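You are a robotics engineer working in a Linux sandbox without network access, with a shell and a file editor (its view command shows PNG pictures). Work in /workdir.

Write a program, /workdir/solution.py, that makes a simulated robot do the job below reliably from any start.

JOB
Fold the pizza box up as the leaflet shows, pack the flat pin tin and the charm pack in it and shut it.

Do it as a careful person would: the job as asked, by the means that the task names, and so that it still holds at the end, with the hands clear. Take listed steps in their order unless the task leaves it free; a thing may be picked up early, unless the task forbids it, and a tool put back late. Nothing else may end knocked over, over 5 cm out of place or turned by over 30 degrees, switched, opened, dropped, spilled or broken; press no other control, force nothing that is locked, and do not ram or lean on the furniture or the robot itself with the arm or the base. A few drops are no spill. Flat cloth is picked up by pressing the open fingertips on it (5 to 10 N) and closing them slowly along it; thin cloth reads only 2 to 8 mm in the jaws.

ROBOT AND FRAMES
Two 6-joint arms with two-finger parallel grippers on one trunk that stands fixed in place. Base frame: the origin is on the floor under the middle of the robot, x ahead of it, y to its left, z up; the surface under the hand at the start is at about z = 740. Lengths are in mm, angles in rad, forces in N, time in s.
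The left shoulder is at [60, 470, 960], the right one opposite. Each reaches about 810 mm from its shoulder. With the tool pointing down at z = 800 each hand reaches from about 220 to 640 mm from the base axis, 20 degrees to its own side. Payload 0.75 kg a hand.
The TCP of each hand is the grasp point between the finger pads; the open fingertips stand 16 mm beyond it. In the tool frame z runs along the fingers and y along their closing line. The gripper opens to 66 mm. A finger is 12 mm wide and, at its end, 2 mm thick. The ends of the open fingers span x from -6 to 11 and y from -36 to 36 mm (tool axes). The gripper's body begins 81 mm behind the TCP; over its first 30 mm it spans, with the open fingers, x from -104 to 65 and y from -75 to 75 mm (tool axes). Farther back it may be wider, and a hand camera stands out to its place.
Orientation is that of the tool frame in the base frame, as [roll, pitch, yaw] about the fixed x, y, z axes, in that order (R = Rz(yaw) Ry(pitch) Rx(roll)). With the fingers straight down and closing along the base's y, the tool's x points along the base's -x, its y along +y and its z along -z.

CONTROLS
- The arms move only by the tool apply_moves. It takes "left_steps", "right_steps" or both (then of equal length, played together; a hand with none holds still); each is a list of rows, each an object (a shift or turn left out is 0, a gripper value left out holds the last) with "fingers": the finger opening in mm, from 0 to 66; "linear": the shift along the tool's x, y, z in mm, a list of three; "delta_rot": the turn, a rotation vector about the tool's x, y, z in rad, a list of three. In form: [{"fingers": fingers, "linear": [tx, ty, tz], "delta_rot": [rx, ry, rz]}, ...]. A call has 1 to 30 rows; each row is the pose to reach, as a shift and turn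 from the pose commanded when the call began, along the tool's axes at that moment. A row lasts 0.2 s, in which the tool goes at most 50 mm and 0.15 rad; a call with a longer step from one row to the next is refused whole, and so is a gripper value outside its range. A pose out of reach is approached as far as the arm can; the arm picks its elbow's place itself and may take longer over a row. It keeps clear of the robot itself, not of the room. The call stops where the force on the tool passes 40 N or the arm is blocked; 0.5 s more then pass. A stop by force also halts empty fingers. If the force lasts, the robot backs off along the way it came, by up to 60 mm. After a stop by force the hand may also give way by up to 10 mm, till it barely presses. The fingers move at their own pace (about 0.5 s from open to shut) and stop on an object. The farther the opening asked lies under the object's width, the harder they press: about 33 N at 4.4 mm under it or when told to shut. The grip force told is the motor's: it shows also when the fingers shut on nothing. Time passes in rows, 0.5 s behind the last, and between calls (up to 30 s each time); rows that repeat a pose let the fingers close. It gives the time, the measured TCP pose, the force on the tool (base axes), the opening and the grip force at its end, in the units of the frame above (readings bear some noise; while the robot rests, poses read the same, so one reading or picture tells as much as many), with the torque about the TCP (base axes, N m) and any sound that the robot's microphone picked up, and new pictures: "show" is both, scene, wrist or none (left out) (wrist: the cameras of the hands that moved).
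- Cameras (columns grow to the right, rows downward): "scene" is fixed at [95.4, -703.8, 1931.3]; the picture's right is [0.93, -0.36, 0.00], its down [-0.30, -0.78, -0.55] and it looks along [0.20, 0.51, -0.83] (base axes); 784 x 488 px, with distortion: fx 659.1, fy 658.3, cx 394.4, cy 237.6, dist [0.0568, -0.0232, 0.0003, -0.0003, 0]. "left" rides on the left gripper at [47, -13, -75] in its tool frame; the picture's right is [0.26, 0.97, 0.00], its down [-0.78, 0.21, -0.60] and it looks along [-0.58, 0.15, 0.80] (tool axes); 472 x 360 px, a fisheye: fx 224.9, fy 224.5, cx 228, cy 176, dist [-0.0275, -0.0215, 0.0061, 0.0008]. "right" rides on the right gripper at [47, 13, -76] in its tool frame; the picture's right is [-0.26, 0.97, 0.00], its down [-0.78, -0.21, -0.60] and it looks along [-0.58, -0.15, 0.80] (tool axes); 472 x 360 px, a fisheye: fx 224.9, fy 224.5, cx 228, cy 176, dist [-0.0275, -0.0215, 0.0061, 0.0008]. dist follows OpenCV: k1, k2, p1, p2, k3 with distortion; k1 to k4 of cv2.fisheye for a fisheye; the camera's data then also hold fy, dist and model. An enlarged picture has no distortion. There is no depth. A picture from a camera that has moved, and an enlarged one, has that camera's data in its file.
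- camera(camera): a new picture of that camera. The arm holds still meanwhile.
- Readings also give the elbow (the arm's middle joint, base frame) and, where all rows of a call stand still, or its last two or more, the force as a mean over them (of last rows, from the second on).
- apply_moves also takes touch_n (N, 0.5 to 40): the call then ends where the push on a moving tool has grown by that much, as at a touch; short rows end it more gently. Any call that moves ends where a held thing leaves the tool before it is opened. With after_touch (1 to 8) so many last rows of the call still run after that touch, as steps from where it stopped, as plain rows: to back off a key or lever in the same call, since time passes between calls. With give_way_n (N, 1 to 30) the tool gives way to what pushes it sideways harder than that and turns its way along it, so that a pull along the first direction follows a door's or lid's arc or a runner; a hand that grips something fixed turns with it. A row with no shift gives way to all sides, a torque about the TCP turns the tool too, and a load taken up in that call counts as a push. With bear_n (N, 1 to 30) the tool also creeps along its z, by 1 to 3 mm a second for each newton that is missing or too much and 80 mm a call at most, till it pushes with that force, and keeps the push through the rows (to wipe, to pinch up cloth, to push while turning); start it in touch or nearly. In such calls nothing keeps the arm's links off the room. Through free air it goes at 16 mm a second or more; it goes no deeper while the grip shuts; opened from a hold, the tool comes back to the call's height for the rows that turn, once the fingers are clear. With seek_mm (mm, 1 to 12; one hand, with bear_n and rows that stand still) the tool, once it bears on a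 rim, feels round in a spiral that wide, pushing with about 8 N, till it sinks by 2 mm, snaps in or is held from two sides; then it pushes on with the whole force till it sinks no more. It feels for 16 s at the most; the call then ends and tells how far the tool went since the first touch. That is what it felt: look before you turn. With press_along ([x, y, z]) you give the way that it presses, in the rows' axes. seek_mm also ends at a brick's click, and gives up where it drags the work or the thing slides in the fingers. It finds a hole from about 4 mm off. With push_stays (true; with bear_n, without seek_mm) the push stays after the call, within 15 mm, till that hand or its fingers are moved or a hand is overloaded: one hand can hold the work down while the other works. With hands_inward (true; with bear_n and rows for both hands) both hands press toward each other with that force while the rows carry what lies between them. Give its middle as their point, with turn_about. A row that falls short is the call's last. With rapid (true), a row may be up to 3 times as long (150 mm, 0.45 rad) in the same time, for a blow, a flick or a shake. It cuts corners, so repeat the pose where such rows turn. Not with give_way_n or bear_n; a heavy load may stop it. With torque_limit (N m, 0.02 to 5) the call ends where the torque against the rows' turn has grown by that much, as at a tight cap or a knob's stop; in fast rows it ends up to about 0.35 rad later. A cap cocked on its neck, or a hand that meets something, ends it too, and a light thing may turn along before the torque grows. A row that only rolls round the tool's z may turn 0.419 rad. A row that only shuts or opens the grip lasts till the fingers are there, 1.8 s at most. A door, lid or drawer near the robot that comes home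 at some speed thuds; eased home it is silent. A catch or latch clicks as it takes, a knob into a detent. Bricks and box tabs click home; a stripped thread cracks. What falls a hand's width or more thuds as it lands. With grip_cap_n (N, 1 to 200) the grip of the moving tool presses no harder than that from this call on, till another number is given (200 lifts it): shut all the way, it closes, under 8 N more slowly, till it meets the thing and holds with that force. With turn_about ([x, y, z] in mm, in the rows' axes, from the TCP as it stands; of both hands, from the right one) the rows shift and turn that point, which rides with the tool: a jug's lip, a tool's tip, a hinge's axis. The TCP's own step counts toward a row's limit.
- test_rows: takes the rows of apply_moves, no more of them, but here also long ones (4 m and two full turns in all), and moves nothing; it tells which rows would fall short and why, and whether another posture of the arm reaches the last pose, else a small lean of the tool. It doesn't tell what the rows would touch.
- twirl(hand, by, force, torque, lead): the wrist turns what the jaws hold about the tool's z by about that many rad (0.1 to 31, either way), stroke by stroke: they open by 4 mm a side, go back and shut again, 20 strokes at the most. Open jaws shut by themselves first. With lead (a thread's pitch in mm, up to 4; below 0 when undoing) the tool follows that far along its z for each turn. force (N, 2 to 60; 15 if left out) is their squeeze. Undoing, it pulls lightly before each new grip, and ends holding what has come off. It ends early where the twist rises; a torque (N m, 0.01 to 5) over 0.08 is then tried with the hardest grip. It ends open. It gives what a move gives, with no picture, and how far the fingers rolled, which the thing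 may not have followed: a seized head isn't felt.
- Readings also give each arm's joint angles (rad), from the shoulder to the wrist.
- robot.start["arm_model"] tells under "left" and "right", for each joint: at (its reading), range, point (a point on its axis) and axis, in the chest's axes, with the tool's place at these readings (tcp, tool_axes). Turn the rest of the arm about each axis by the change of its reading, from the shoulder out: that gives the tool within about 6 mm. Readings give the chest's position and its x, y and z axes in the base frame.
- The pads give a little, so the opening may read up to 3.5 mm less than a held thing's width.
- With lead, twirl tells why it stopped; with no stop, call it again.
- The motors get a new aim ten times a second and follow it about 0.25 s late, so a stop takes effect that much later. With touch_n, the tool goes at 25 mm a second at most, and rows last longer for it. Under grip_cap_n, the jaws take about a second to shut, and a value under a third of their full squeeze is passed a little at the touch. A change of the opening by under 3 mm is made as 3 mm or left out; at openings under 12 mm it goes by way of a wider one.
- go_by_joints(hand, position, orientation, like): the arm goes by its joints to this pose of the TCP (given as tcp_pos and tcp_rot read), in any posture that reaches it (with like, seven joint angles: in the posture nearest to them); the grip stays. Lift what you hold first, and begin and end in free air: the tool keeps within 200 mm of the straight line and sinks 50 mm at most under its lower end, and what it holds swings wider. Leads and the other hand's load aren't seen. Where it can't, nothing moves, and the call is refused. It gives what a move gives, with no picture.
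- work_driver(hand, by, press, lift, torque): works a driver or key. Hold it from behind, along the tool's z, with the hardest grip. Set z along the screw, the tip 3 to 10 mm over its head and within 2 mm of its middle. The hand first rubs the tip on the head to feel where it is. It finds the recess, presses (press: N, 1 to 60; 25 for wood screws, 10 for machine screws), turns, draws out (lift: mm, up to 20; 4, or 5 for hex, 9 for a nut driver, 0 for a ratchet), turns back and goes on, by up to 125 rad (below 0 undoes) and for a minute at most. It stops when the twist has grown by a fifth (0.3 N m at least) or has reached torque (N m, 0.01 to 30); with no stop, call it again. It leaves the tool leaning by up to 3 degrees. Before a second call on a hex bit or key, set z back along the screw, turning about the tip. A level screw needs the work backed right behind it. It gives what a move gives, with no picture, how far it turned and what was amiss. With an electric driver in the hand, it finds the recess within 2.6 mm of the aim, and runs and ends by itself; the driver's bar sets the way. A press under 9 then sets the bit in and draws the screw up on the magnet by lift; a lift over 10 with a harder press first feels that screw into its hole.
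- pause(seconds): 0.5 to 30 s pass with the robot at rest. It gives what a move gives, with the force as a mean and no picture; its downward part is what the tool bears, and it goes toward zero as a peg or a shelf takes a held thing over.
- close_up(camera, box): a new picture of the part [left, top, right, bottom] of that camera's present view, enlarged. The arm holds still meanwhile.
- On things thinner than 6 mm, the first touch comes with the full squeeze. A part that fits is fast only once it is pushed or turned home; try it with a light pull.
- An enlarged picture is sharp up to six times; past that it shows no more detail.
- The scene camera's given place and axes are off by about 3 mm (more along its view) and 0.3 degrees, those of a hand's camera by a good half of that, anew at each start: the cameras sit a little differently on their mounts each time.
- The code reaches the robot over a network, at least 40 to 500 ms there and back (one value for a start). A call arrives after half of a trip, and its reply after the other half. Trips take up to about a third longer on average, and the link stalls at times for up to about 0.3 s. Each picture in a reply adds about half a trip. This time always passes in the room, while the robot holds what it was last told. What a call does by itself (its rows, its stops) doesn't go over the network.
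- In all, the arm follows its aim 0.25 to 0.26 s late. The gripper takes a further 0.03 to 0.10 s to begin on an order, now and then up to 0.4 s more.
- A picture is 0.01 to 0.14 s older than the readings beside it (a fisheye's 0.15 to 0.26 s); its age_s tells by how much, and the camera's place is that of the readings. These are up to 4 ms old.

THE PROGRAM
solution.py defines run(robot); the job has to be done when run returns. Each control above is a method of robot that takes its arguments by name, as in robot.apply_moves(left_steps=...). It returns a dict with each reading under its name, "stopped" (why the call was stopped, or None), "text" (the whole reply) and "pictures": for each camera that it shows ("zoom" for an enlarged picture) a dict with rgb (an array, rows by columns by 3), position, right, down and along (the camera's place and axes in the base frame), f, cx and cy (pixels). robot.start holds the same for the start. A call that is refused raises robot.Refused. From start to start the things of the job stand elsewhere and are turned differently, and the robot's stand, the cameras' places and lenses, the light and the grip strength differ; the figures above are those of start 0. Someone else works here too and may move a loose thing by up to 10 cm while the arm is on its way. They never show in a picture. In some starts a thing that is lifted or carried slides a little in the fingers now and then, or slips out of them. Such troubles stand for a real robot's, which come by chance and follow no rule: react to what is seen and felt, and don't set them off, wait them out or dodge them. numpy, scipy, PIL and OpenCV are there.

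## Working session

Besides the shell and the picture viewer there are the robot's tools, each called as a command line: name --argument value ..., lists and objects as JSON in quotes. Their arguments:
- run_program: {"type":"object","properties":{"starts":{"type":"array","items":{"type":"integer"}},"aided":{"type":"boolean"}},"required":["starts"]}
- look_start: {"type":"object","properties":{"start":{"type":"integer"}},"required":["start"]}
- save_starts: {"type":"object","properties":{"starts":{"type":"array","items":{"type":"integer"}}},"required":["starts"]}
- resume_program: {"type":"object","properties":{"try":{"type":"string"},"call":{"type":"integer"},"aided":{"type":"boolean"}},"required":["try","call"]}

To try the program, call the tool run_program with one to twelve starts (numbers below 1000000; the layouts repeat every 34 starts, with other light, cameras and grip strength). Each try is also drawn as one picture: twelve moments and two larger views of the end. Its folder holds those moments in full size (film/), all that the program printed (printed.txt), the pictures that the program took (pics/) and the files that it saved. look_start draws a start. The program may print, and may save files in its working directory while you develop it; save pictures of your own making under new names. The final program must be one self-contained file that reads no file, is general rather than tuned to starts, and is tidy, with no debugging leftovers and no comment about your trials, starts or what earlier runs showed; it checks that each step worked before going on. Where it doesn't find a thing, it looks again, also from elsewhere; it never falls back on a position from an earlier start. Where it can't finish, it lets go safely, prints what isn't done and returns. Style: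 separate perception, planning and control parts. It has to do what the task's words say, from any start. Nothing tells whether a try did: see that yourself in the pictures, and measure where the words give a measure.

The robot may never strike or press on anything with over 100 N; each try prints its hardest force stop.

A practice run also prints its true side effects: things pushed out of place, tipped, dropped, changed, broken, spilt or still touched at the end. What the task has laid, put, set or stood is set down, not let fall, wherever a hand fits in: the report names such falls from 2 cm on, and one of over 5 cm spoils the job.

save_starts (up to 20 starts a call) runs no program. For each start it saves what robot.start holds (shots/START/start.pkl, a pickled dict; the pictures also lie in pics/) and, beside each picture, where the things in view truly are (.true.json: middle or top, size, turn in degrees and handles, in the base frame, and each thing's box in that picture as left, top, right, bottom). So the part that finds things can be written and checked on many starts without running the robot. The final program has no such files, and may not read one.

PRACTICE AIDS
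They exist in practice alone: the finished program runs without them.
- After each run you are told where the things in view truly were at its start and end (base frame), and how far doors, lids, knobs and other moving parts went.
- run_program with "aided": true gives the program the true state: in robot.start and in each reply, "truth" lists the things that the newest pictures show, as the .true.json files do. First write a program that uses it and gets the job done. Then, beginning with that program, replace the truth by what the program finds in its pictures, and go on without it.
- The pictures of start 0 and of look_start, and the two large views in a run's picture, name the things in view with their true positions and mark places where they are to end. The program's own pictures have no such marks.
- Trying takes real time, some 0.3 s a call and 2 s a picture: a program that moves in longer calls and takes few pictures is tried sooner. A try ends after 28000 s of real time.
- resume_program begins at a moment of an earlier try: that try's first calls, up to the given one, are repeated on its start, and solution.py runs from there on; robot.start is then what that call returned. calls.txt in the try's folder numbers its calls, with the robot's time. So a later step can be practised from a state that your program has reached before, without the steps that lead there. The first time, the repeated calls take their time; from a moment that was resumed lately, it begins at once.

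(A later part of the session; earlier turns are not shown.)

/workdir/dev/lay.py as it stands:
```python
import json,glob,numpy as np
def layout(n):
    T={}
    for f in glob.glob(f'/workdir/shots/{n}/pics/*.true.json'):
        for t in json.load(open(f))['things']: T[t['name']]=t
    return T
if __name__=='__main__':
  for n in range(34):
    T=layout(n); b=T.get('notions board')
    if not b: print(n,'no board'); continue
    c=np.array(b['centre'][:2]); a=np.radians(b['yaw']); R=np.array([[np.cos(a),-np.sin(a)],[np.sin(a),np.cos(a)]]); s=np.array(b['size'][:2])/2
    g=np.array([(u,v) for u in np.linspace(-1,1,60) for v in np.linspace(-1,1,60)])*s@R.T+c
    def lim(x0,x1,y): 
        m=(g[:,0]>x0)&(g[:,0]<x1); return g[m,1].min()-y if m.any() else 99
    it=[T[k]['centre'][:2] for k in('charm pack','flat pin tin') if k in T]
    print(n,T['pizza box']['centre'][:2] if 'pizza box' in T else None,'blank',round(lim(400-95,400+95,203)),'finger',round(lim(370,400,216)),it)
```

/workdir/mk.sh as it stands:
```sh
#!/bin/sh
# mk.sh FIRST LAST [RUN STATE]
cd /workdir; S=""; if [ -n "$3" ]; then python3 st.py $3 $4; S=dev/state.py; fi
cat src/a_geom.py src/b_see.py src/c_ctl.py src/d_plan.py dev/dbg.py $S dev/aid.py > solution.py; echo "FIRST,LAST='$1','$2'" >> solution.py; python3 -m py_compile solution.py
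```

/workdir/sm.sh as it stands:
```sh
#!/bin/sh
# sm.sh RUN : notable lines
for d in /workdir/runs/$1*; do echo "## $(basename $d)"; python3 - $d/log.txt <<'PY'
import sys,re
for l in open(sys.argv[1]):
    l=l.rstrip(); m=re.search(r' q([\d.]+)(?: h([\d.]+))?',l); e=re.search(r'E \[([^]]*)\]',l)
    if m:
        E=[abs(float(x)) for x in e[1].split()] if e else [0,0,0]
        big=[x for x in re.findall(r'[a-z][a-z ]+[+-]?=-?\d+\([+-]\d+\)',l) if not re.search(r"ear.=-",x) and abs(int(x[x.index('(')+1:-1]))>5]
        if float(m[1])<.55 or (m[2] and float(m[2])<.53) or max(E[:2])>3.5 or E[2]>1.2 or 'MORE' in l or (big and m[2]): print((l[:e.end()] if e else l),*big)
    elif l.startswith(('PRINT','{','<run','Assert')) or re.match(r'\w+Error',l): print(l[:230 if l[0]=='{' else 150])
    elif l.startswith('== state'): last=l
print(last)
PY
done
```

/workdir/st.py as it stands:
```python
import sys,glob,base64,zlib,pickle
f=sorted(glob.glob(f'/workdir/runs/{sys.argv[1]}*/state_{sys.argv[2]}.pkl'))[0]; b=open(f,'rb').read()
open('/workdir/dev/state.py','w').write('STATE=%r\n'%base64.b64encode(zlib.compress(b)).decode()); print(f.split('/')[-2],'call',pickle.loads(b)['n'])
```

```bash
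cd /workdir && sed -i '19s/.*/    def look(self,*s,expected=(),**k): self.world.set_folds(dict(expected),1); return SimpleNamespace(share=lambda *a:1,confirms=lambda *a:1)\n    def sight(self,arm): pass/' dev/dry.py; ./mk.sh calibrate finish && python3 dev/dry.py 2>&1 | tail -3
```

```text
{'rows': 2580.0, ('sweep', 'right'): 0.73, ('turn_ear', 'left'): 0.77, ('stand_back', 'left'): 0.72, ('sweep', 'left'): 0.73}
{('take_wall', 'right'): 0.21, ('tip_base', 'right'): 0.16, ('turn_ear', 'right'): 0.11, ('lower_lid', 'left'): 0.2}
```

run_program --starts '[32,33,35,36,37,38]' --aided true

```text
start 32: the program ran to its end; ended at 613 s after 299 calls; force stops 0; side effects: swap box is still touched; picture: runs/134_start32/film.png
truly, at the start (base frame, mm): pizza box middle [390.0, -90.0, 741.0], turned -180.0 degrees; flat pin tin middle [443.0, 258.0, 756.0], turned 75.0 degrees; pizza box inside top [390.0, -92.0, 743.0], turned -180.0 degrees; charm pack middle [351.0, 275.0, 756.0], turned 84.0 degrees; pizza box right side middle [274.0, -90.0, 741.0], turned to 0.0 degrees (shut 90.0, open 0.0); pizza box front wall middle [390.0, 31.0, 741.0], turned to -0.0 degrees (shut 90.0, open 0.0); pizza box right front ear middle [274.0, 32.0, 741.0], turned to -0.0 degrees (shut 90.0, open 0.0); pizza box back wall middle [390.0, -212.0, 741.0], turned to -0.0 degrees (shut 90.0, open 0.0); notions board middle [397.0, 267.0, 744.0], turned 79.0 degrees; pizza box right back ear middle [274.0, -211.0, 741.0], turned to 0.0 degrees (shut 90.0, open 0.0); pizza box wall top middle [390.0, 59.0, 741.0], turned to -0.0 degrees (shut 90.0, open 0.0); pizza box left side middle [506.0, -90.0, 741.0], turned to 0.0 degrees (shut 90.0, open 0.0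); pizza box inner wall middle [390.0, 86.0, 741.0], turned to 0.0 degrees (shut 90.0, open 0.0); pizza box left front ear middle [506.0, 32.0, 741.0], turned to -0.0 degrees (shut 90.0, open 0.0); pizza box left back ear middle [506.0, -211.0, 741.0], turned to 0.0 degrees (shut 90.0, open 0.0); pizza box lid middle [390.0, -328.0, 741.0], turned to 0.0 degrees (shut 90.0, open 0.0)
truly, at the end (base frame, mm): pizza box middle [409.0, -39.0, 741.0], turned -174.0 degrees; flat pin tin middle [443.0, 258.0, 756.0], turned 75.0 degrees; pizza box inside top [409.0, -40.0, 743.0], turned -174.0 degrees; charm pack middle [351.0, 275.0, 756.0], turned 84.0 degrees; pizza box inner wall middle [399.0, 51.0, 766.0], turned to 84.9 degrees (shut 90.0, open 0.0); pizza box front wall middle [398.0, 58.0, 766.0], turned to 89.4 degrees (shut 90.0, open 0.0); pizza box wall top middle [399.0, 54.0, 790.0], turned to 94.2 degrees (shut 90.0, open 0.0); pizza box right side middle [318.0, -49.0, 766.0], turned to 89.7 degrees (shut 90.0, open 0.0); pizza box left side middle [500.0, -29.0, 766.0], turned to 90.0 degrees (shut 90.0, open 0.0); pizza box right back ear middle [355.0, -139.0, 766.0], turned to 87.4 degrees (shut 90.0, open 0.0); pizza box left back ear middle [483.0, -126.0, 766.0], turned to 85.9 degrees (shut 90.0, open 0.0); pizza box lid flap middle [445.0, -372.0, 792.0], turned to 51.0 degrees (shut 90.0, open 0.0); pizza box back wall middle [422.0, -159.0, 743.0], turned to 2.7 degrees (shut 90.0, open 0.0); pizza box right lid wing middle [338.0, -284.0, 776.0], turned to 59.4 degrees (shut 90.0, open 0.0); pizza box lid middle [434.0, -273.0, 759.0], turned to 7.0 degrees (shut 90.0, open 0.0); pizza box left lid wing middle [529.0, -263.0, 777.0], turned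 to 64.9 degrees (shut 90.0, open 0.0)
truly, parts that move: pizza box right side turns from 90 (shut) to 0 (open) degrees: 0 at the start, 0 to 150.3 on the way, 89.7 at the end; pizza box front wall turns from 90 (shut) to 0 (open) degrees: -0 at the start, -0 to 90 on the way, 89.4 at the end; pizza box right front ear turns from 90 (shut) to 0 (open) degrees: -0 at the start, -32.4 to 164.6 on the way, 89.6 at the end; pizza box back wall turns from 90 (shut) to 0 (open) degrees: -0 at the start, -0 to 17.8 on the way, 2.7 at the end; pizza box right back ear turns from 90 (shut) to 0 (open) degrees: 0 at the start, -32.8 to 162 on the way, 87.4 at the end; pizza box wall top turns from 90 (shut) to 0 (open) degrees: -0 at the start, -0 to 97.3 on the way, 94.2 at the end; pizza box left side turns from 90 (shut) to 0 (open) degrees: 0 at the start, 0 to 151.4 on the way, 90 at the end; pizza box inner wall turns from 90 (shut) to 0 (open) degrees: 0 at the start, 0 to 110.6 on the way, 84.9 at the end
w
    assert BAD[0]<6,'lost'
           ^^^^^^^^
AssertionError: lost

start 33: the program ran to its end; ended at 763 s after 341 calls; force stops 0; side effects: none; picture: runs/134_start33/film.png
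truly, at the start (base frame, mm): pizza box middle [390.0, -90.0, 741.0], turned -180.0 degrees; flat pin tin middle [438.0, 211.0, 756.0], turned -90.0 degrees; pizza box inside top [390.0, -92.0, 743.0], turned -180.0 degrees; charm pack middle [532.0, 217.0, 756.0], turned -81.0 degrees; pizza box inner wall middle [390.0, 86.0, 741.0], turned to 0.0 degrees (shut 90.0, open 0.0); pizza box wall top middle [390.0, 59.0, 741.0], turned to -0.0 degrees (shut 90.0, open 0.0); notions board middle [485.0, 214.0, 744.0], turned -86.0 degrees; pizza box front wall middle [390.0, 31.0, 741.0], turned to -0.0 degrees (shut 90.0, open 0.0); pizza box right front ear middle [274.0, 32.0, 741.0], turned to -0.0 degrees (shut 90.0, open 0.0); pizza box left front ear middle [506.0, 32.0, 741.0], turned to -0.0 degrees (shut 90.0, open 0.0); pizza box right side middle [274.0, -90.0, 741.0], turned to 0.0 degrees (shut 90.0, open 0.0); pizza box right back ear middle [274.0, -211.0, 741.0], turned to 0.0 degrees (shut 90.0, open 0.0); pizza box back wall middle [390.0, -212.0, 741.0], turned to -0.0 degrees (shut 90.0, open 0.0); pizza box left side middle [506.0, -90.0, 741.0], turned to 0.0 degrees (shut 90.0, open 0.0); pizza box right lid wing middle [284.0, -331.0, 741.0], turned to 0.0 degrees (shut 90.0, open 0.0); pizza box left back ear middle [506.0, -211.0, 741.0], turned to 0.0 degrees (shut 90.0, open 0.0)
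truly, at the end (base frame, mm): notions board middle [484.0, 214.0, 744.0], turned -86.0 degrees; pizza box wall top middle [405.0, 56.0, 791.0], turned to 87.2 degrees (shut 90.0, open 0.0); pizza box front wall middle [405.0, 59.0, 766.0], turned to 89.4 degrees (shut 90.0, open 0.0); pizza box inner wall middle [405.0, 52.0, 767.0], turned to 91.9 degrees (shut 90.0, open 0.0); pizza box lid middle [405.0, -45.0, 789.0], turned to 93.4 degrees (shut 90.0, open 0.0); pizza box right side middle [313.0, -38.0, 766.0], turned to 89.4 degrees (shut 90.0, open 0.0); pizza box right lid wing middle [318.0, -42.0, 770.0], turned to 91.4 degrees (shut 90.0, open 0.0); pizza box left side middle [496.0, -38.0, 766.0], turned to 90.1 degrees (shut 90.0, open 0.0); pizza box back wall middle [405.0, -136.0, 766.0], turned to 87.5 degrees (shut 90.0, open 0.0)
truly, parts that move: pizza box inner wall turns from 90 (shut) to 0 (open) degrees: 0 at the start, 0 to 109.9 on the way, 91.9 at the end; pizza box wall top turns from 90 (shut) to 0 (open) degrees: -0 at the start, -0.1 to 97.3 on the way, 87.2 at the end; pizza box front wall turns from 90 (shut) to 0 (open) degrees: -0 at the start, -0 to 90.5 on the way, 89.4 at the end; pizza box right front ear turns from 90 (shut) to 0 (open) degrees: -0 at the start, -40 to 164.7 on the way, 89.6 at the end; pizza box left front ear turns from 90 (shut) to 0 (open) degrees: -0 at the start, -44.1 to 164.9 on the way, 89.6 at the end; pizza box right side turns from 90 (shut) to 0 (open) degrees: 0 at the start, -0.1 to 152.4 on the way, 89.4 at the end; pizza box right back ear turns from 90 (shut) to 0 (open) degrees: 0 at the start, -40.4 to 162.6 on the way, 89.5 at the end; pizza box back wall turns from 90 (shut) to 0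 (open) degrees: -0 at the start, -0 to 90.5 on the way, 87.5 at the end

start 35: the program ran to its end; ended at 776 s after 360 calls; force stops 0; side effects: none; picture: runs/134_start35/film.png
truly, at the start (base frame, mm): pizza box middle [440.0, -90.0, 741.0], turned -180.0 degrees; flat pin tin middle [515.0, 228.0, 756.0], turned 45.0 degrees; pizza box inside top [440.0, -92.0, 743.0], turned -180.0 degrees; charm pack middle [444.0, 290.0, 756.0], turned 54.0 degrees; pizza box right side middle [324.0, -90.0, 741.0], turned to 0.0 degrees (shut 90.0, open 0.0); pizza box right back ear middle [324.0, -211.0, 741.0], turned to 0.0 degrees (shut 90.0, open 0.0); pizza box right front ear middle [324.0, 32.0, 741.0], turned to -0.0 degrees (shut 90.0, open 0.0); pizza box back wall middle [440.0, -212.0, 741.0], turned to -0.0 degrees (shut 90.0, open 0.0); pizza box front wall middle [440.0, 31.0, 741.0], turned to -0.0 degrees (shut 90.0, open 0.0); notions board middle [480.0, 259.0, 744.0], turned 49.0 degrees; pizza box inner wall middle [440.0, 86.0, 741.0], turned to 0.0 degrees (shut 90.0, open 0.0); pizza box wall top middle [440.0, 59.0, 741.0], turned to -0.0 degrees (shut 90.0, open 0.0); pizza box left side middle [556.0, -90.0, 741.0], turned to 0.0 degrees (shut 90.0, open 0.0); pizza box right lid wing middle [334.0, -331.0, 741.0], turned to 0.0 degrees (shut 90.0, open 0.0); pizza box left back ear middle [556.0, -211.0, 741.0], turned to 0.0 degrees (shut 90.0, open 0.0); pizza box left front ear middle [556.0, 32.0, 741.0], turned to -0.0 degrees (shut 90.0, open 0.0)
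truly, at the end (base frame, mm): notions board middle [480.0, 259.0, 744.0], turned 49.0 degrees; pizza box wall top middle [408.0, 49.0, 790.0], turned to 93.4 degrees (shut 90.0, open 0.0); pizza box front wall middle [408.0, 53.0, 766.0], turned to 89.4 degrees (shut 90.0, open 0.0); pizza box inner wall middle [408.0, 45.0, 766.0], turned to 85.8 degrees (shut 90.0, open 0.0); pizza box lid flap middle [408.0, 41.0, 768.0], turned to 86.4 degrees (shut 90.0, open 0.0); pizza box lid middle [409.0, -51.0, 789.0], turned to 93.2 degrees (shut 90.0, open 0.0); pizza box right side middle [318.0, -45.0, 766.0], turned to 89.7 degrees (shut 90.0, open 0.0); pizza box right lid wing middle [322.0, -49.0, 770.0], turned to 88.0 degrees (shut 90.0, open 0.0); pizza box back wall middle [410.0, -142.0, 766.0], turned to 87.5 degrees (shut 90.0, open 0.0); pizza box left side middle [501.0, -43.0, 766.0], turned to 90.2 degrees (shut 90.0, open 0.0)
truly, parts that move: pizza box right side turns from 90 (shut) to 0 (open) degrees: 0 at the start, -0.2 to 150.6 on the way, 89.7 at the end; pizza box right back ear turns from 90 (shut) to 0 (open) degrees: 0 at the start, -34.3 to 162.8 on the way, 89.4 at the end; pizza box right front ear turns from 90 (shut) to 0 (open) degrees: -0 at the start, -33.9 to 164.9 on the way, 89.6 at the end; pizza box back wall turns from 90 (shut) to 0 (open) degrees: -0 at the start, -0.1 to 90.5 on the way, 87.5 at the end; pizza box front wall turns from 90 (shut) to 0 (open) degrees: -0 at the start, -0 to 90.5 on the way, 89.4 at the end; pizza box inner wall turns from 90 (shut) to 0 (open) degrees: 0 at the start, 0 to 109.3 on the way, 85.8 at the end; pizza box wall top turns from 90 (shut) to 0 (open) degrees: -0 at the start,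 -0.1 to 97.2 on the way, 93.4 at the end; pizza box left side turns from 90 (shut) to 0 (open) degrees: 0 at the start, 0 to 153.6 on the way, 90.2 at the end

start 36: the program ran to its end; ended at 896 s after 364 calls; force stops 0; side effects: none; picture: runs/134_start36/film.png
truly, at the start (base frame, mm): pizza box middle [390.0, -90.0, 741.0], turned 180.0 degrees; flat pin tin middle [387.0, 286.0, 756.0], turned 161.0 degrees; pizza box inside top [390.0, -92.0, 743.0], turned 180.0 degrees; charm pack middle [363.0, 196.0, 756.0], turned 170.0 degrees; notions board middle [375.0, 241.0, 744.0], turned 165.0 degrees; pizza box right side middle [274.0, -90.0, 741.0], turned to 0.0 degrees (shut 90.0, open 0.0); pizza box right back ear middle [274.0, -211.0, 741.0], turned to 0.0 degrees (shut 90.0, open 0.0); pizza box back wall middle [390.0, -212.0, 741.0], turned to -0.0 degrees (shut 90.0, open 0.0); pizza box inner wall middle [390.0, 86.0, 741.0], turned to 0.0 degrees (shut 90.0, open 0.0); pizza box wall top middle [390.0, 59.0, 741.0], turned to -0.0 degrees (shut 90.0, open 0.0); pizza box front wall middle [390.0, 31.0, 741.0], turned to -0.0 degrees (shut 90.0, open 0.0); pizza box right front ear middle [274.0, 32.0, 741.0], turned to -0.0 degrees (shut 90.0, open 0.0); pizza box left side middle [506.0, -90.0, 741.0], turned to 0.0 degrees (shut 90.0, open 0.0); pizza box left back ear middle [506.0, -211.0, 741.0], turned to 0.0 degrees (shut 90.0, open 0.0); pizza box right lid wing middle [284.0, -331.0, 741.0], turned to 0.0 degrees (shut 90.0, open 0.0); pizza box lid middle [390.0, -328.0, 741.0], turned to 0.0 degrees (shut 90.0, open 0.0)
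truly, at the end (base frame, mm): notions board middle [376.0, 241.0, 744.0], turned 165.0 degrees; pizza box wall top middle [407.0, 50.0, 790.0], turned to 93.7 degrees (shut 90.0, open 0.0); pizza box front wall middle [407.0, 53.0, 766.0], turned to 89.4 degrees (shut 90.0, open 0.0); pizza box inner wall middle [407.0, 46.0, 766.0], turned to 85.4 degrees (shut 90.0, open 0.0); pizza box lid middle [407.0, -51.0, 788.0], turned to 93.7 degrees (shut 90.0, open 0.0); pizza box right side middle [315.0, -44.0, 766.0], turned to 89.7 degrees (shut 90.0, open 0.0); pizza box right lid wing middle [320.0, -48.0, 769.0], turned to 91.4 degrees (shut 90.0, open 0.0); pizza box back wall middle [407.0, -141.0, 766.0], turned to 87.5 degrees (shut 90.0, open 0.0); pizza box left side middle [498.0, -44.0, 766.0], turned to 90.2 degrees (shut 90.0, open 0.0)
truly, parts that move: pizza box right side turns from 90 (shut) to 0 (open) degrees: 0 at the start, -0.3 to 151.1 on the way, 89.7 at the end; pizza box right back ear turns from 90 (shut) to 0 (open) degrees: 0 at the start, -36.1 to 162.3 on the way, 90 at the end; pizza box back wall turns from 90 (shut) to 0 (open) degrees: -0 at the start, -0.1 to 90.5 on the way, 87.5 at the end; pizza box inner wall turns from 90 (shut) to 0 (open) degrees: 0 at the start, 0 to 110.2 on the way, 85.4 at the end; pizza box wall top turns from 90 (shut) to 0 (open) degrees: -0 at the start, -0.1 to 97.2 on the way, 93.7 at the end; pizza box front wall turns from 90 (shut) to 0 (open) degrees: -0 at the start, -0 to 90.5 on the way, 89.4 at the end; pizza box right front ear turns from 90 (shut) to 0 (open) degrees: -0 at the start, -35.7 to 163.9 on the way, 89.6 at the end; pizza box left side turns from 90 (shut) to 0 (open)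 degrees: 0 at the start, 0 to 151.4 on the way, 90.2 at the end
Trying again to pack the charm pack: the jaws missed the charm pack

start 37: the program ran to its end; ended at 755 s after 375 calls; force stops 0; side effects: none; picture: runs/134_start37/film.png
truly, at the start (base frame, mm): pizza box middle [390.0, -140.0, 741.0], turned 180.0 degrees; flat pin tin middle [345.0, 209.0, 756.0], turned -109.0 degrees; pizza box inside top [390.0, -142.0, 743.0], turned 180.0 degrees; charm pack middle [436.0, 185.0, 756.0], turned -100.0 degrees; notions board middle [390.0, 197.0, 744.0], turned -105.0 degrees; pizza box inner wall middle [390.0, 36.0, 741.0], turned to 0.0 degrees (shut 90.0, open 0.0); pizza box wall top middle [390.0, 9.0, 741.0], turned to -0.0 degrees (shut 90.0, open 0.0); pizza box right side middle [274.0, -140.0, 741.0], turned to 0.0 degrees (shut 90.0, open 0.0); pizza box right front ear middle [274.0, -18.0, 741.0], turned to -0.0 degrees (shut 90.0, open 0.0); pizza box front wall middle [390.0, -19.0, 741.0], turned to -0.0 degrees (shut 90.0, open 0.0); pizza box left front ear middle [506.0, -18.0, 741.0], turned to -0.0 degrees (shut 90.0, open 0.0); pizza box right back ear middle [274.0, -261.0, 741.0], turned to 0.0 degrees (shut 90.0, open 0.0); pizza box back wall middle [390.0, -262.0, 741.0], turned to -0.0 degrees (shut 90.0, open 0.0); pizza box left side middle [506.0, -140.0, 741.0], turned to 0.0 degrees (shut 90.0, open 0.0); pizza box right lid wing middle [284.0, -381.0, 741.0], turned to 0.0 degrees (shut 90.0, open 0.0); pizza box left back ear middle [506.0, -261.0, 741.0], turned to 0.0 degrees (shut 90.0, open 0.0)
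truly, at the end (base frame, mm): notions board middle [390.0, 197.0, 744.0], turned -105.0 degrees; pizza box wall top middle [406.0, 59.0, 790.0], turned to 94.3 degrees (shut 90.0, open 0.0); pizza box front wall middle [406.0, 62.0, 766.0], turned to 89.4 degrees (shut 90.0, open 0.0); pizza box inner wall middle [406.0, 55.0, 766.0], turned to 84.9 degrees (shut 90.0, open 0.0); pizza box lid middle [407.0, -42.0, 789.0], turned to 93.6 degrees (shut 90.0, open 0.0); pizza box right side middle [315.0, -36.0, 766.0], turned to 89.7 degrees (shut 90.0, open 0.0); pizza box right lid wing middle [320.0, -40.0, 769.0], turned to 90.9 degrees (shut 90.0, open 0.0); pizza box left side middle [499.0, -33.0, 766.0], turned to 89.9 degrees (shut 90.0, open 0.0); pizza box back wall middle [408.0, -132.0, 766.0], turned to 87.5 degrees (shut 90.0, open 0.0); pizza box leaflet middle [699.0, -161.0, 873.0], turned -84.0 degrees
truly, parts that move: pizza box inner wall turns from 90 (shut) to 0 (open) degrees: 0 at the start, 0 to 109.2 on the way, 84.9 at the end; pizza box wall top turns from 90 (shut) to 0 (open) degrees: -0 at the start, -0.1 to 97 on the way, 94.3 at the end; pizza box right side turns from 90 (shut) to 0 (open) degrees: 0 at the start, -0.2 to 150.4 on the way, 89.7 at the end; pizza box right front ear turns from 90 (shut) to 0 (open) degrees: -0 at the start, -32.9 to 163 on the way, 89.6 at the end; pizza box front wall turns from 90 (shut) to 0 (open) degrees: -0 at the start, -0 to 90.2 on the way, 89.4 at the end; pizza box left front ear turns from 90 (shut) to 0 (open) degrees: -0 at the start, -37.3 to 162.9 on the way, 89.6 at the end; pizza box right back ear turns from 90 (shut) to 0 (open) degrees: 0 at the start, -33.2 to 165.9 on the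 way, 89.4 at the end; pizza box back wall turns from 90 (shut) to 0 (open) degrees: -0 at the start, -0 to 90.5 on the way, 87.5 at the end

start 38: the program ran to its end; ended at 778 s after 354 calls; force stops 0; side effects: none; picture: runs/134_start38/film.png
truly, at the start (base frame, mm): pizza box middle [490.0, -40.0, 741.0], turned 180.0 degrees; flat pin tin middle [386.0, 271.0, 756.0], turned -85.0 degrees; pizza box inside top [490.0, -42.0, 743.0], turned 180.0 degrees; charm pack middle [479.0, 286.0, 756.0], turned -76.0 degrees; pizza box right back ear middle [374.0, -161.0, 741.0], turned to 0.0 degrees (shut 90.0, open 0.0); pizza box right side middle [374.0, -40.0, 741.0], turned to 0.0 degrees (shut 90.0, open 0.0); notions board middle [432.0, 279.0, 744.0], turned -81.0 degrees; pizza box right front ear middle [374.0, 82.0, 741.0], turned to -0.0 degrees (shut 90.0, open 0.0); pizza box back wall middle [490.0, -162.0, 741.0], turned to -0.0 degrees (shut 90.0, open 0.0); pizza box inner wall middle [490.0, 136.0, 741.0], turned to 0.0 degrees (shut 90.0, open 0.0); pizza box right lid wing middle [384.0, -281.0, 741.0], turned to 0.0 degrees (shut 90.0, open 0.0); pizza box wall top middle [490.0, 109.0, 741.0], turned to -0.0 degrees (shut 90.0, open 0.0); pizza box front wall middle [490.0, 81.0, 741.0], turned to -0.0 degrees (shut 90.0, open 0.0); pizza box lid middle [490.0, -278.0, 741.0], turned to 0.0 degrees (shut 90.0, open 0.0); pizza box left back ear middle [606.0, -161.0, 741.0], turned to 0.0 degrees (shut 90.0, open 0.0); pizza box left side middle [606.0, -40.0, 741.0], turned to 0.0 degrees (shut 90.0, open 0.0)
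truly, at the end (base frame, mm): notions board middle [434.0, 278.0, 744.0], turned -81.0 degrees; pizza box wall top middle [407.0, 60.0, 790.0], turned to 93.9 degrees (shut 90.0, open 0.0); pizza box front wall middle [407.0, 63.0, 766.0], turned to 89.4 degrees (shut 90.0, open 0.0); pizza box inner wall middle [407.0, 56.0, 766.0], turned to 85.2 degrees (shut 90.0, open 0.0); pizza box lid middle [407.0, -41.0, 788.0], turned to 93.9 degrees (shut 90.0, open 0.0); pizza box right side middle [316.0, -34.0, 766.0], turned to 89.9 degrees (shut 90.0, open 0.0); pizza box right lid wing middle [320.0, -38.0, 769.0], turned to 89.9 degrees (shut 90.0, open 0.0); pizza box left side middle [498.0, -34.0, 766.0], turned to 91.0 degrees (shut 90.0, open 0.0); pizza box back wall middle [407.0, -131.0, 766.0], turned to 87.5 degrees (shut 90.0, open 0.0); pizza box right back ear middle [343.0, -127.0, 766.0], turned to 89.4 degrees (shut 90.0, open 0.0)
truly, parts that move: pizza box right back ear turns from 90 (shut) to 0 (open) degrees: 0 at the start, -43.8 to 162.5 on the way, 89.4 at the end; pizza box right side turns from 90 (shut) to 0 (open) degrees: 0 at the start, 0 to 153.1 on the way, 89.9 at the end; pizza box right front ear turns from 90 (shut) to 0 (open) degrees: -0 at the start, -43.4 to 162.9 on the way, 89.6 at the end; pizza box back wall turns from 90 (shut) to 0 (open) degrees: -0 at the start, -0 to 90.5 on the way, 87.5 at the end; pizza box inner wall turns from 90 (shut) to 0 (open) degrees: 0 at the start, 0 to 109.5 on the way, 85.2 at the end; pizza box right lid wing turns from 90 (shut) to 0 (open) degrees: 0 at the start, 0 to 165.4 on the way, 89.9 at the end; pizza box wall top turns from 90 (shut) to 0 (open) degrees: -0 at the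 start, -0 to 97.6 on the way, 93.9 at the end; pizza box front wall turns from 90 (shut) to 0 (open) degrees: -0 at the start, -0 to 90.5 on the way, 89.4 at the end
```

```bash
cd /workdir && sed -i "s/^    if m:/    if m and ' calibrate ' in l: pass\n    elif m:/" sm.sh; ./sm.sh 134
```

```text
## 134_start32
  #84 S17 sweep r n256 q0.68 h0.81 T [ 390. -103.] -3.6 E [3.8 3.4 0. ]
  #173 S36 lift l n273 q0.74 h0.50 T [ 394. -106.] -2.6 E [ 0.9  0.  -0.1]
  #176 S37 lift ll n686 q0.79 h0.68 MORE T [ 394. -106.] -2.6 E [ 0.5 -0.5 -0.2]
  #236 S49 lift r n463 q0.50 h0.24 T [402. -45.] 0.4 E [ 0.4  2.6 -0. ] lid=19(-19)
  #239 S50 lift rr n917 q0.65 h0.55 MORE T [402. -45.] 0.4 E [ 1.9 -0.1 -0.2]
  #247 S51 twist r n411 q0.68 h0.31 T [403. -45.] 0.3 E [ 2.8  0.4 -0.6]
  #250 S52 twist rr n876 q0.64 h0.75 MORE T [403. -45.] 0.3 E [ 2.2  0.7 -0.3]
  #277 S56 sweep r n423 q0.65 h0.73 T [396. -46.] -5.9 E [ 1.  -1.6 -0.3] wing+=65(+41)
  #299 S61 sweep r n471 q0.69 h0.69 T [409. -39.] 6.2 E [-0.1 -2.5 -0.3] wing-=59(+40) wing+=65(+41)
AssertionError: lost
== state fold_front at call 210 clock 396.2
## 134_start33
  #68 S14 sweep r n255 q0.74 h0.75 T [ 398. -102.] -2.7 E [2.3 3.9 0.2]
  #72 S15 hold l n198 q0.79 T [ 398. -103.] -2.7 E [1.7 4.2 0.3]
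  #157 S33 lift l n282 q0.70 h0.33 T [ 401. -103.] -1.3 E [0.2 1.5 0.2]
  #160 S34 lift ll n690 q0.74 h0.64 MORE T [ 401. -103.] -1.3 E [1.  1.5 0.2]
  #211 S45 lift_edge r n148 q0.66 T [405. -44.] 0.3 E [0.6 4.7 0.9]
  #252 S51 sweep r n423 q0.82 h0.78 T [402. -45.] -2.3 E [3.7 1.9 0.2]
  #260 S53 sweep r n455 q0.71 h0.38 T [405. -44.] 0.3 E [0.7 1.2 0.6]
  #263 S54 sweep rr n964 q0.70 h0.60 MORE T [405. -44.] 0.3 E [2.1 1.9 0.6]
  #270 S56 raise_lid r n357 q0.59 T [405. -40.] -0.0 E [ 3.9 20.4  1. ]
  #278 S57 raise_lid l n315 q0.64 h0.59 T [405. -40.] 0.0 E [ 1.8 15.6  0.3]
{'side-': 90, 'side+': 90, 'front ear-': 90, 'front ear+': 90, 'back ear-': 90, 'back ear+': 88, 'front wall': 89, 'wall top': 90, 'inner wall': 90, 'back wall': 89, 'lid': 92, 'wing-': 94, 'wing+': 96, 'flap': 87}
== state finish at call 341 clock 762.2
## 134_start35
  #63 S14 sweep r n267 q0.60 h0.22 T [ 403. -107.] -3.9 E [1.6 3.6 0.2] side+=21(-9)
  #66 S15 sweep rr n594 q0.70 h0.64 MORE T [ 403. -107.] -3.7 E [1.8 2.3 0.2]
  #178 S38 lift l n275 q0.77 h0.45 T [ 408. -108.] 1.4 E [-0.3 -0.9  0.4]
  #181 S39 lift ll n697 q0.78 h0.74 MORE T [ 408. -108.] 1.4 E [-0.3 -0.7  0.2]
  #232 S50 lift_edge r n163 q0.58 T [409. -48.] 0.1 E [0.1 4.3 1. ]
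{'side-': 90, 'side+': 90, 'front ear-': 90, 'front ear+': 90, 'back ear-': 90, 'back ear+': 87, 'front wall': 89, 'wall top': 90, 'inner wall': 90, 'back wall': 89, 'lid': 93, 'wing-': 90, 'wing+': 97, 'flap': 87}
== state finish at call 360 clock 775.4
## 134_start36
  #160 S34 lift l n277 q0.73 h0.48 T [ 400. -108.] -1.3 E [0.  0.8 0.3]
  #163 S35 lift ll n681 q0.75 h0.59 MORE T [ 400. -108.] -1.3 E [-0.2  1.3  0.1]
  #214 S46 lift_edge r n154 q0.62 T [408. -46.] 0.4 E [0.3 4.2 0.6]
  #263 S54 sweep r n448 q0.66 h0.38 T [408. -49.] -0.1 E [1.7 1.1 0.3]
  #266 S55 sweep rr n946 q0.68 h0.56 MORE T [408. -49.] -0.1 E [1.8 1.7 0.4]
  #273 S57 raise_lid r n340 q0.45 T [406. -45.] 0.2 E [ 0.8 -1.4  0.1]
  #281 S58 raise_lid l n325 q0.79 h0.85 T [407. -76.] -0.4 E [-0.2 32.9  0.8] back wall=64(-44)
PRINT Trying again to pack the charm pack: the jaws missed the charm pack
  #310 S64 take_stock lr n705 q0.72 h0.62 MORE T [405. -45.] 0.7 E [ 0.4  1.8 -0.1]
{'side-': 90, 'side+': 91, 'front ear-': 90, 'front ear+': 90, 'back ear-': 91, 'back ear+': 89, 'front wall': 89, 'wall top': 90, 'inner wall': 90, 'back wall': 89, 'lid': 92, 'wing-': 95, 'wing+': 97, 'flap': 87}
== state finish at call 364 clock 894.6
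## 134_start37
  #60 S14 sweep r n205 q0.49 T [ 403. -108.] 0.5 E [1.4 1.3 0. ]
  #66 S15 sweep r n254 q0.52 h0.31 T [ 394. -110.] -2.5 E [9.7 3.7 3.1] side+=23(-13)
  #69 S16 sweep rr n575 q0.62 h0.46 MORE T [ 394. -110.] -2.5 E [ 2.8  1.8 -0.3] side+=23(-6)
  #72 S17 sweep rrr n904 q0.58 h0.49 MORE T [ 394. -110.] -2.6 E [ 2.8  1.6 -0.3] side+=23(-6)
  #182 S40 lift l n266 q0.76 h0.36 T [ 409. -104.] 1.1 E [ 0.6  0.8 -0.2]
  #185 S41 lift ll n676 q0.77 h0.72 MORE T [ 409. -104.] 1.1 E [ 0.3  0.8 -0.4]
  #212 S46 latch l n422 q0.70 h0.97 T [ 409. -102.] 2.4 E [ 1.   0.7 -0.5] front ear-=90(-6)
  #236 S52 lift_edge r n150 q0.55 T [405. -45.] 0.6 E [0.2 4.3 0.5]
  #245 S53 lift r n448 q0.61 h0.46 T [405. -45.] 0.6 E [ 1.7  2.1 -0.3]
  #248 S54 lift rr n925 q0.61 h0.50 MORE T [405. -45.] 0.6 E [ 2.5  0.8 -0.5]
  #251 S55 lift rrr n1365 q0.63 h0.55 MORE T [405. -45.] 0.6 E [ 1.7  0.8 -0.5]
  #259 S56 twist r n409 q0.66 h0.43 T [405. -45.] 0.6 E [ 2.1  1.4 -0.5]
  #262 S57 twist rr n878 q0.68 h0.81 MORE T [405. -45.] 0.6 E [ 2.   0.9 -0.5]
  #295 S63 sweep r n467 q0.71 h0.35 T [405. -45.] 0.9 E [ 0.8  0.8 -0.2]
  #298 S64 sweep rr n971 q0.72 h0.57 MORE T [405. -45.] 0.9 E [ 1.4  1.2 -0.3]
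  #305 S66 raise_lid r n368 q0.57 T [405. -40.] 0.8 E [ 2.7 18.8  0.8]
{'side-': 90, 'side+': 90, 'front ear-': 90, 'front ear+': 90, 'back ear-': 88, 'back ear+': 87, 'front wall': 89, 'wall top': 90, 'inner wall': 90, 'back wall': 90, 'lid': 92, 'wing-': 93, 'wing+': 95, 'flap': 87}
== state finish at call 375 clock 754.1
## 134_start38
  #226 S48 lift_edge r n152 q0.52 T [409. -41.] 0.8 E [-2.8  0.3 -0.3]
  #282 S58 raise_lid r n332 q0.59 T [409. -39.] 0.4 E [-3.3  3.9 -0.1]
{'side-': 91, 'side+': 91, 'front ear-': 90, 'front ear+': 90, 'back ear-': 87, 'back ear+': 89, 'front wall': 89, 'wall top': 90, 'inner wall': 90, 'back wall': 90, 'lid': 92, 'wing-': 93, 'wing+': 96, 'flap': 87}
== state finish at call 354 clock 777.6
```

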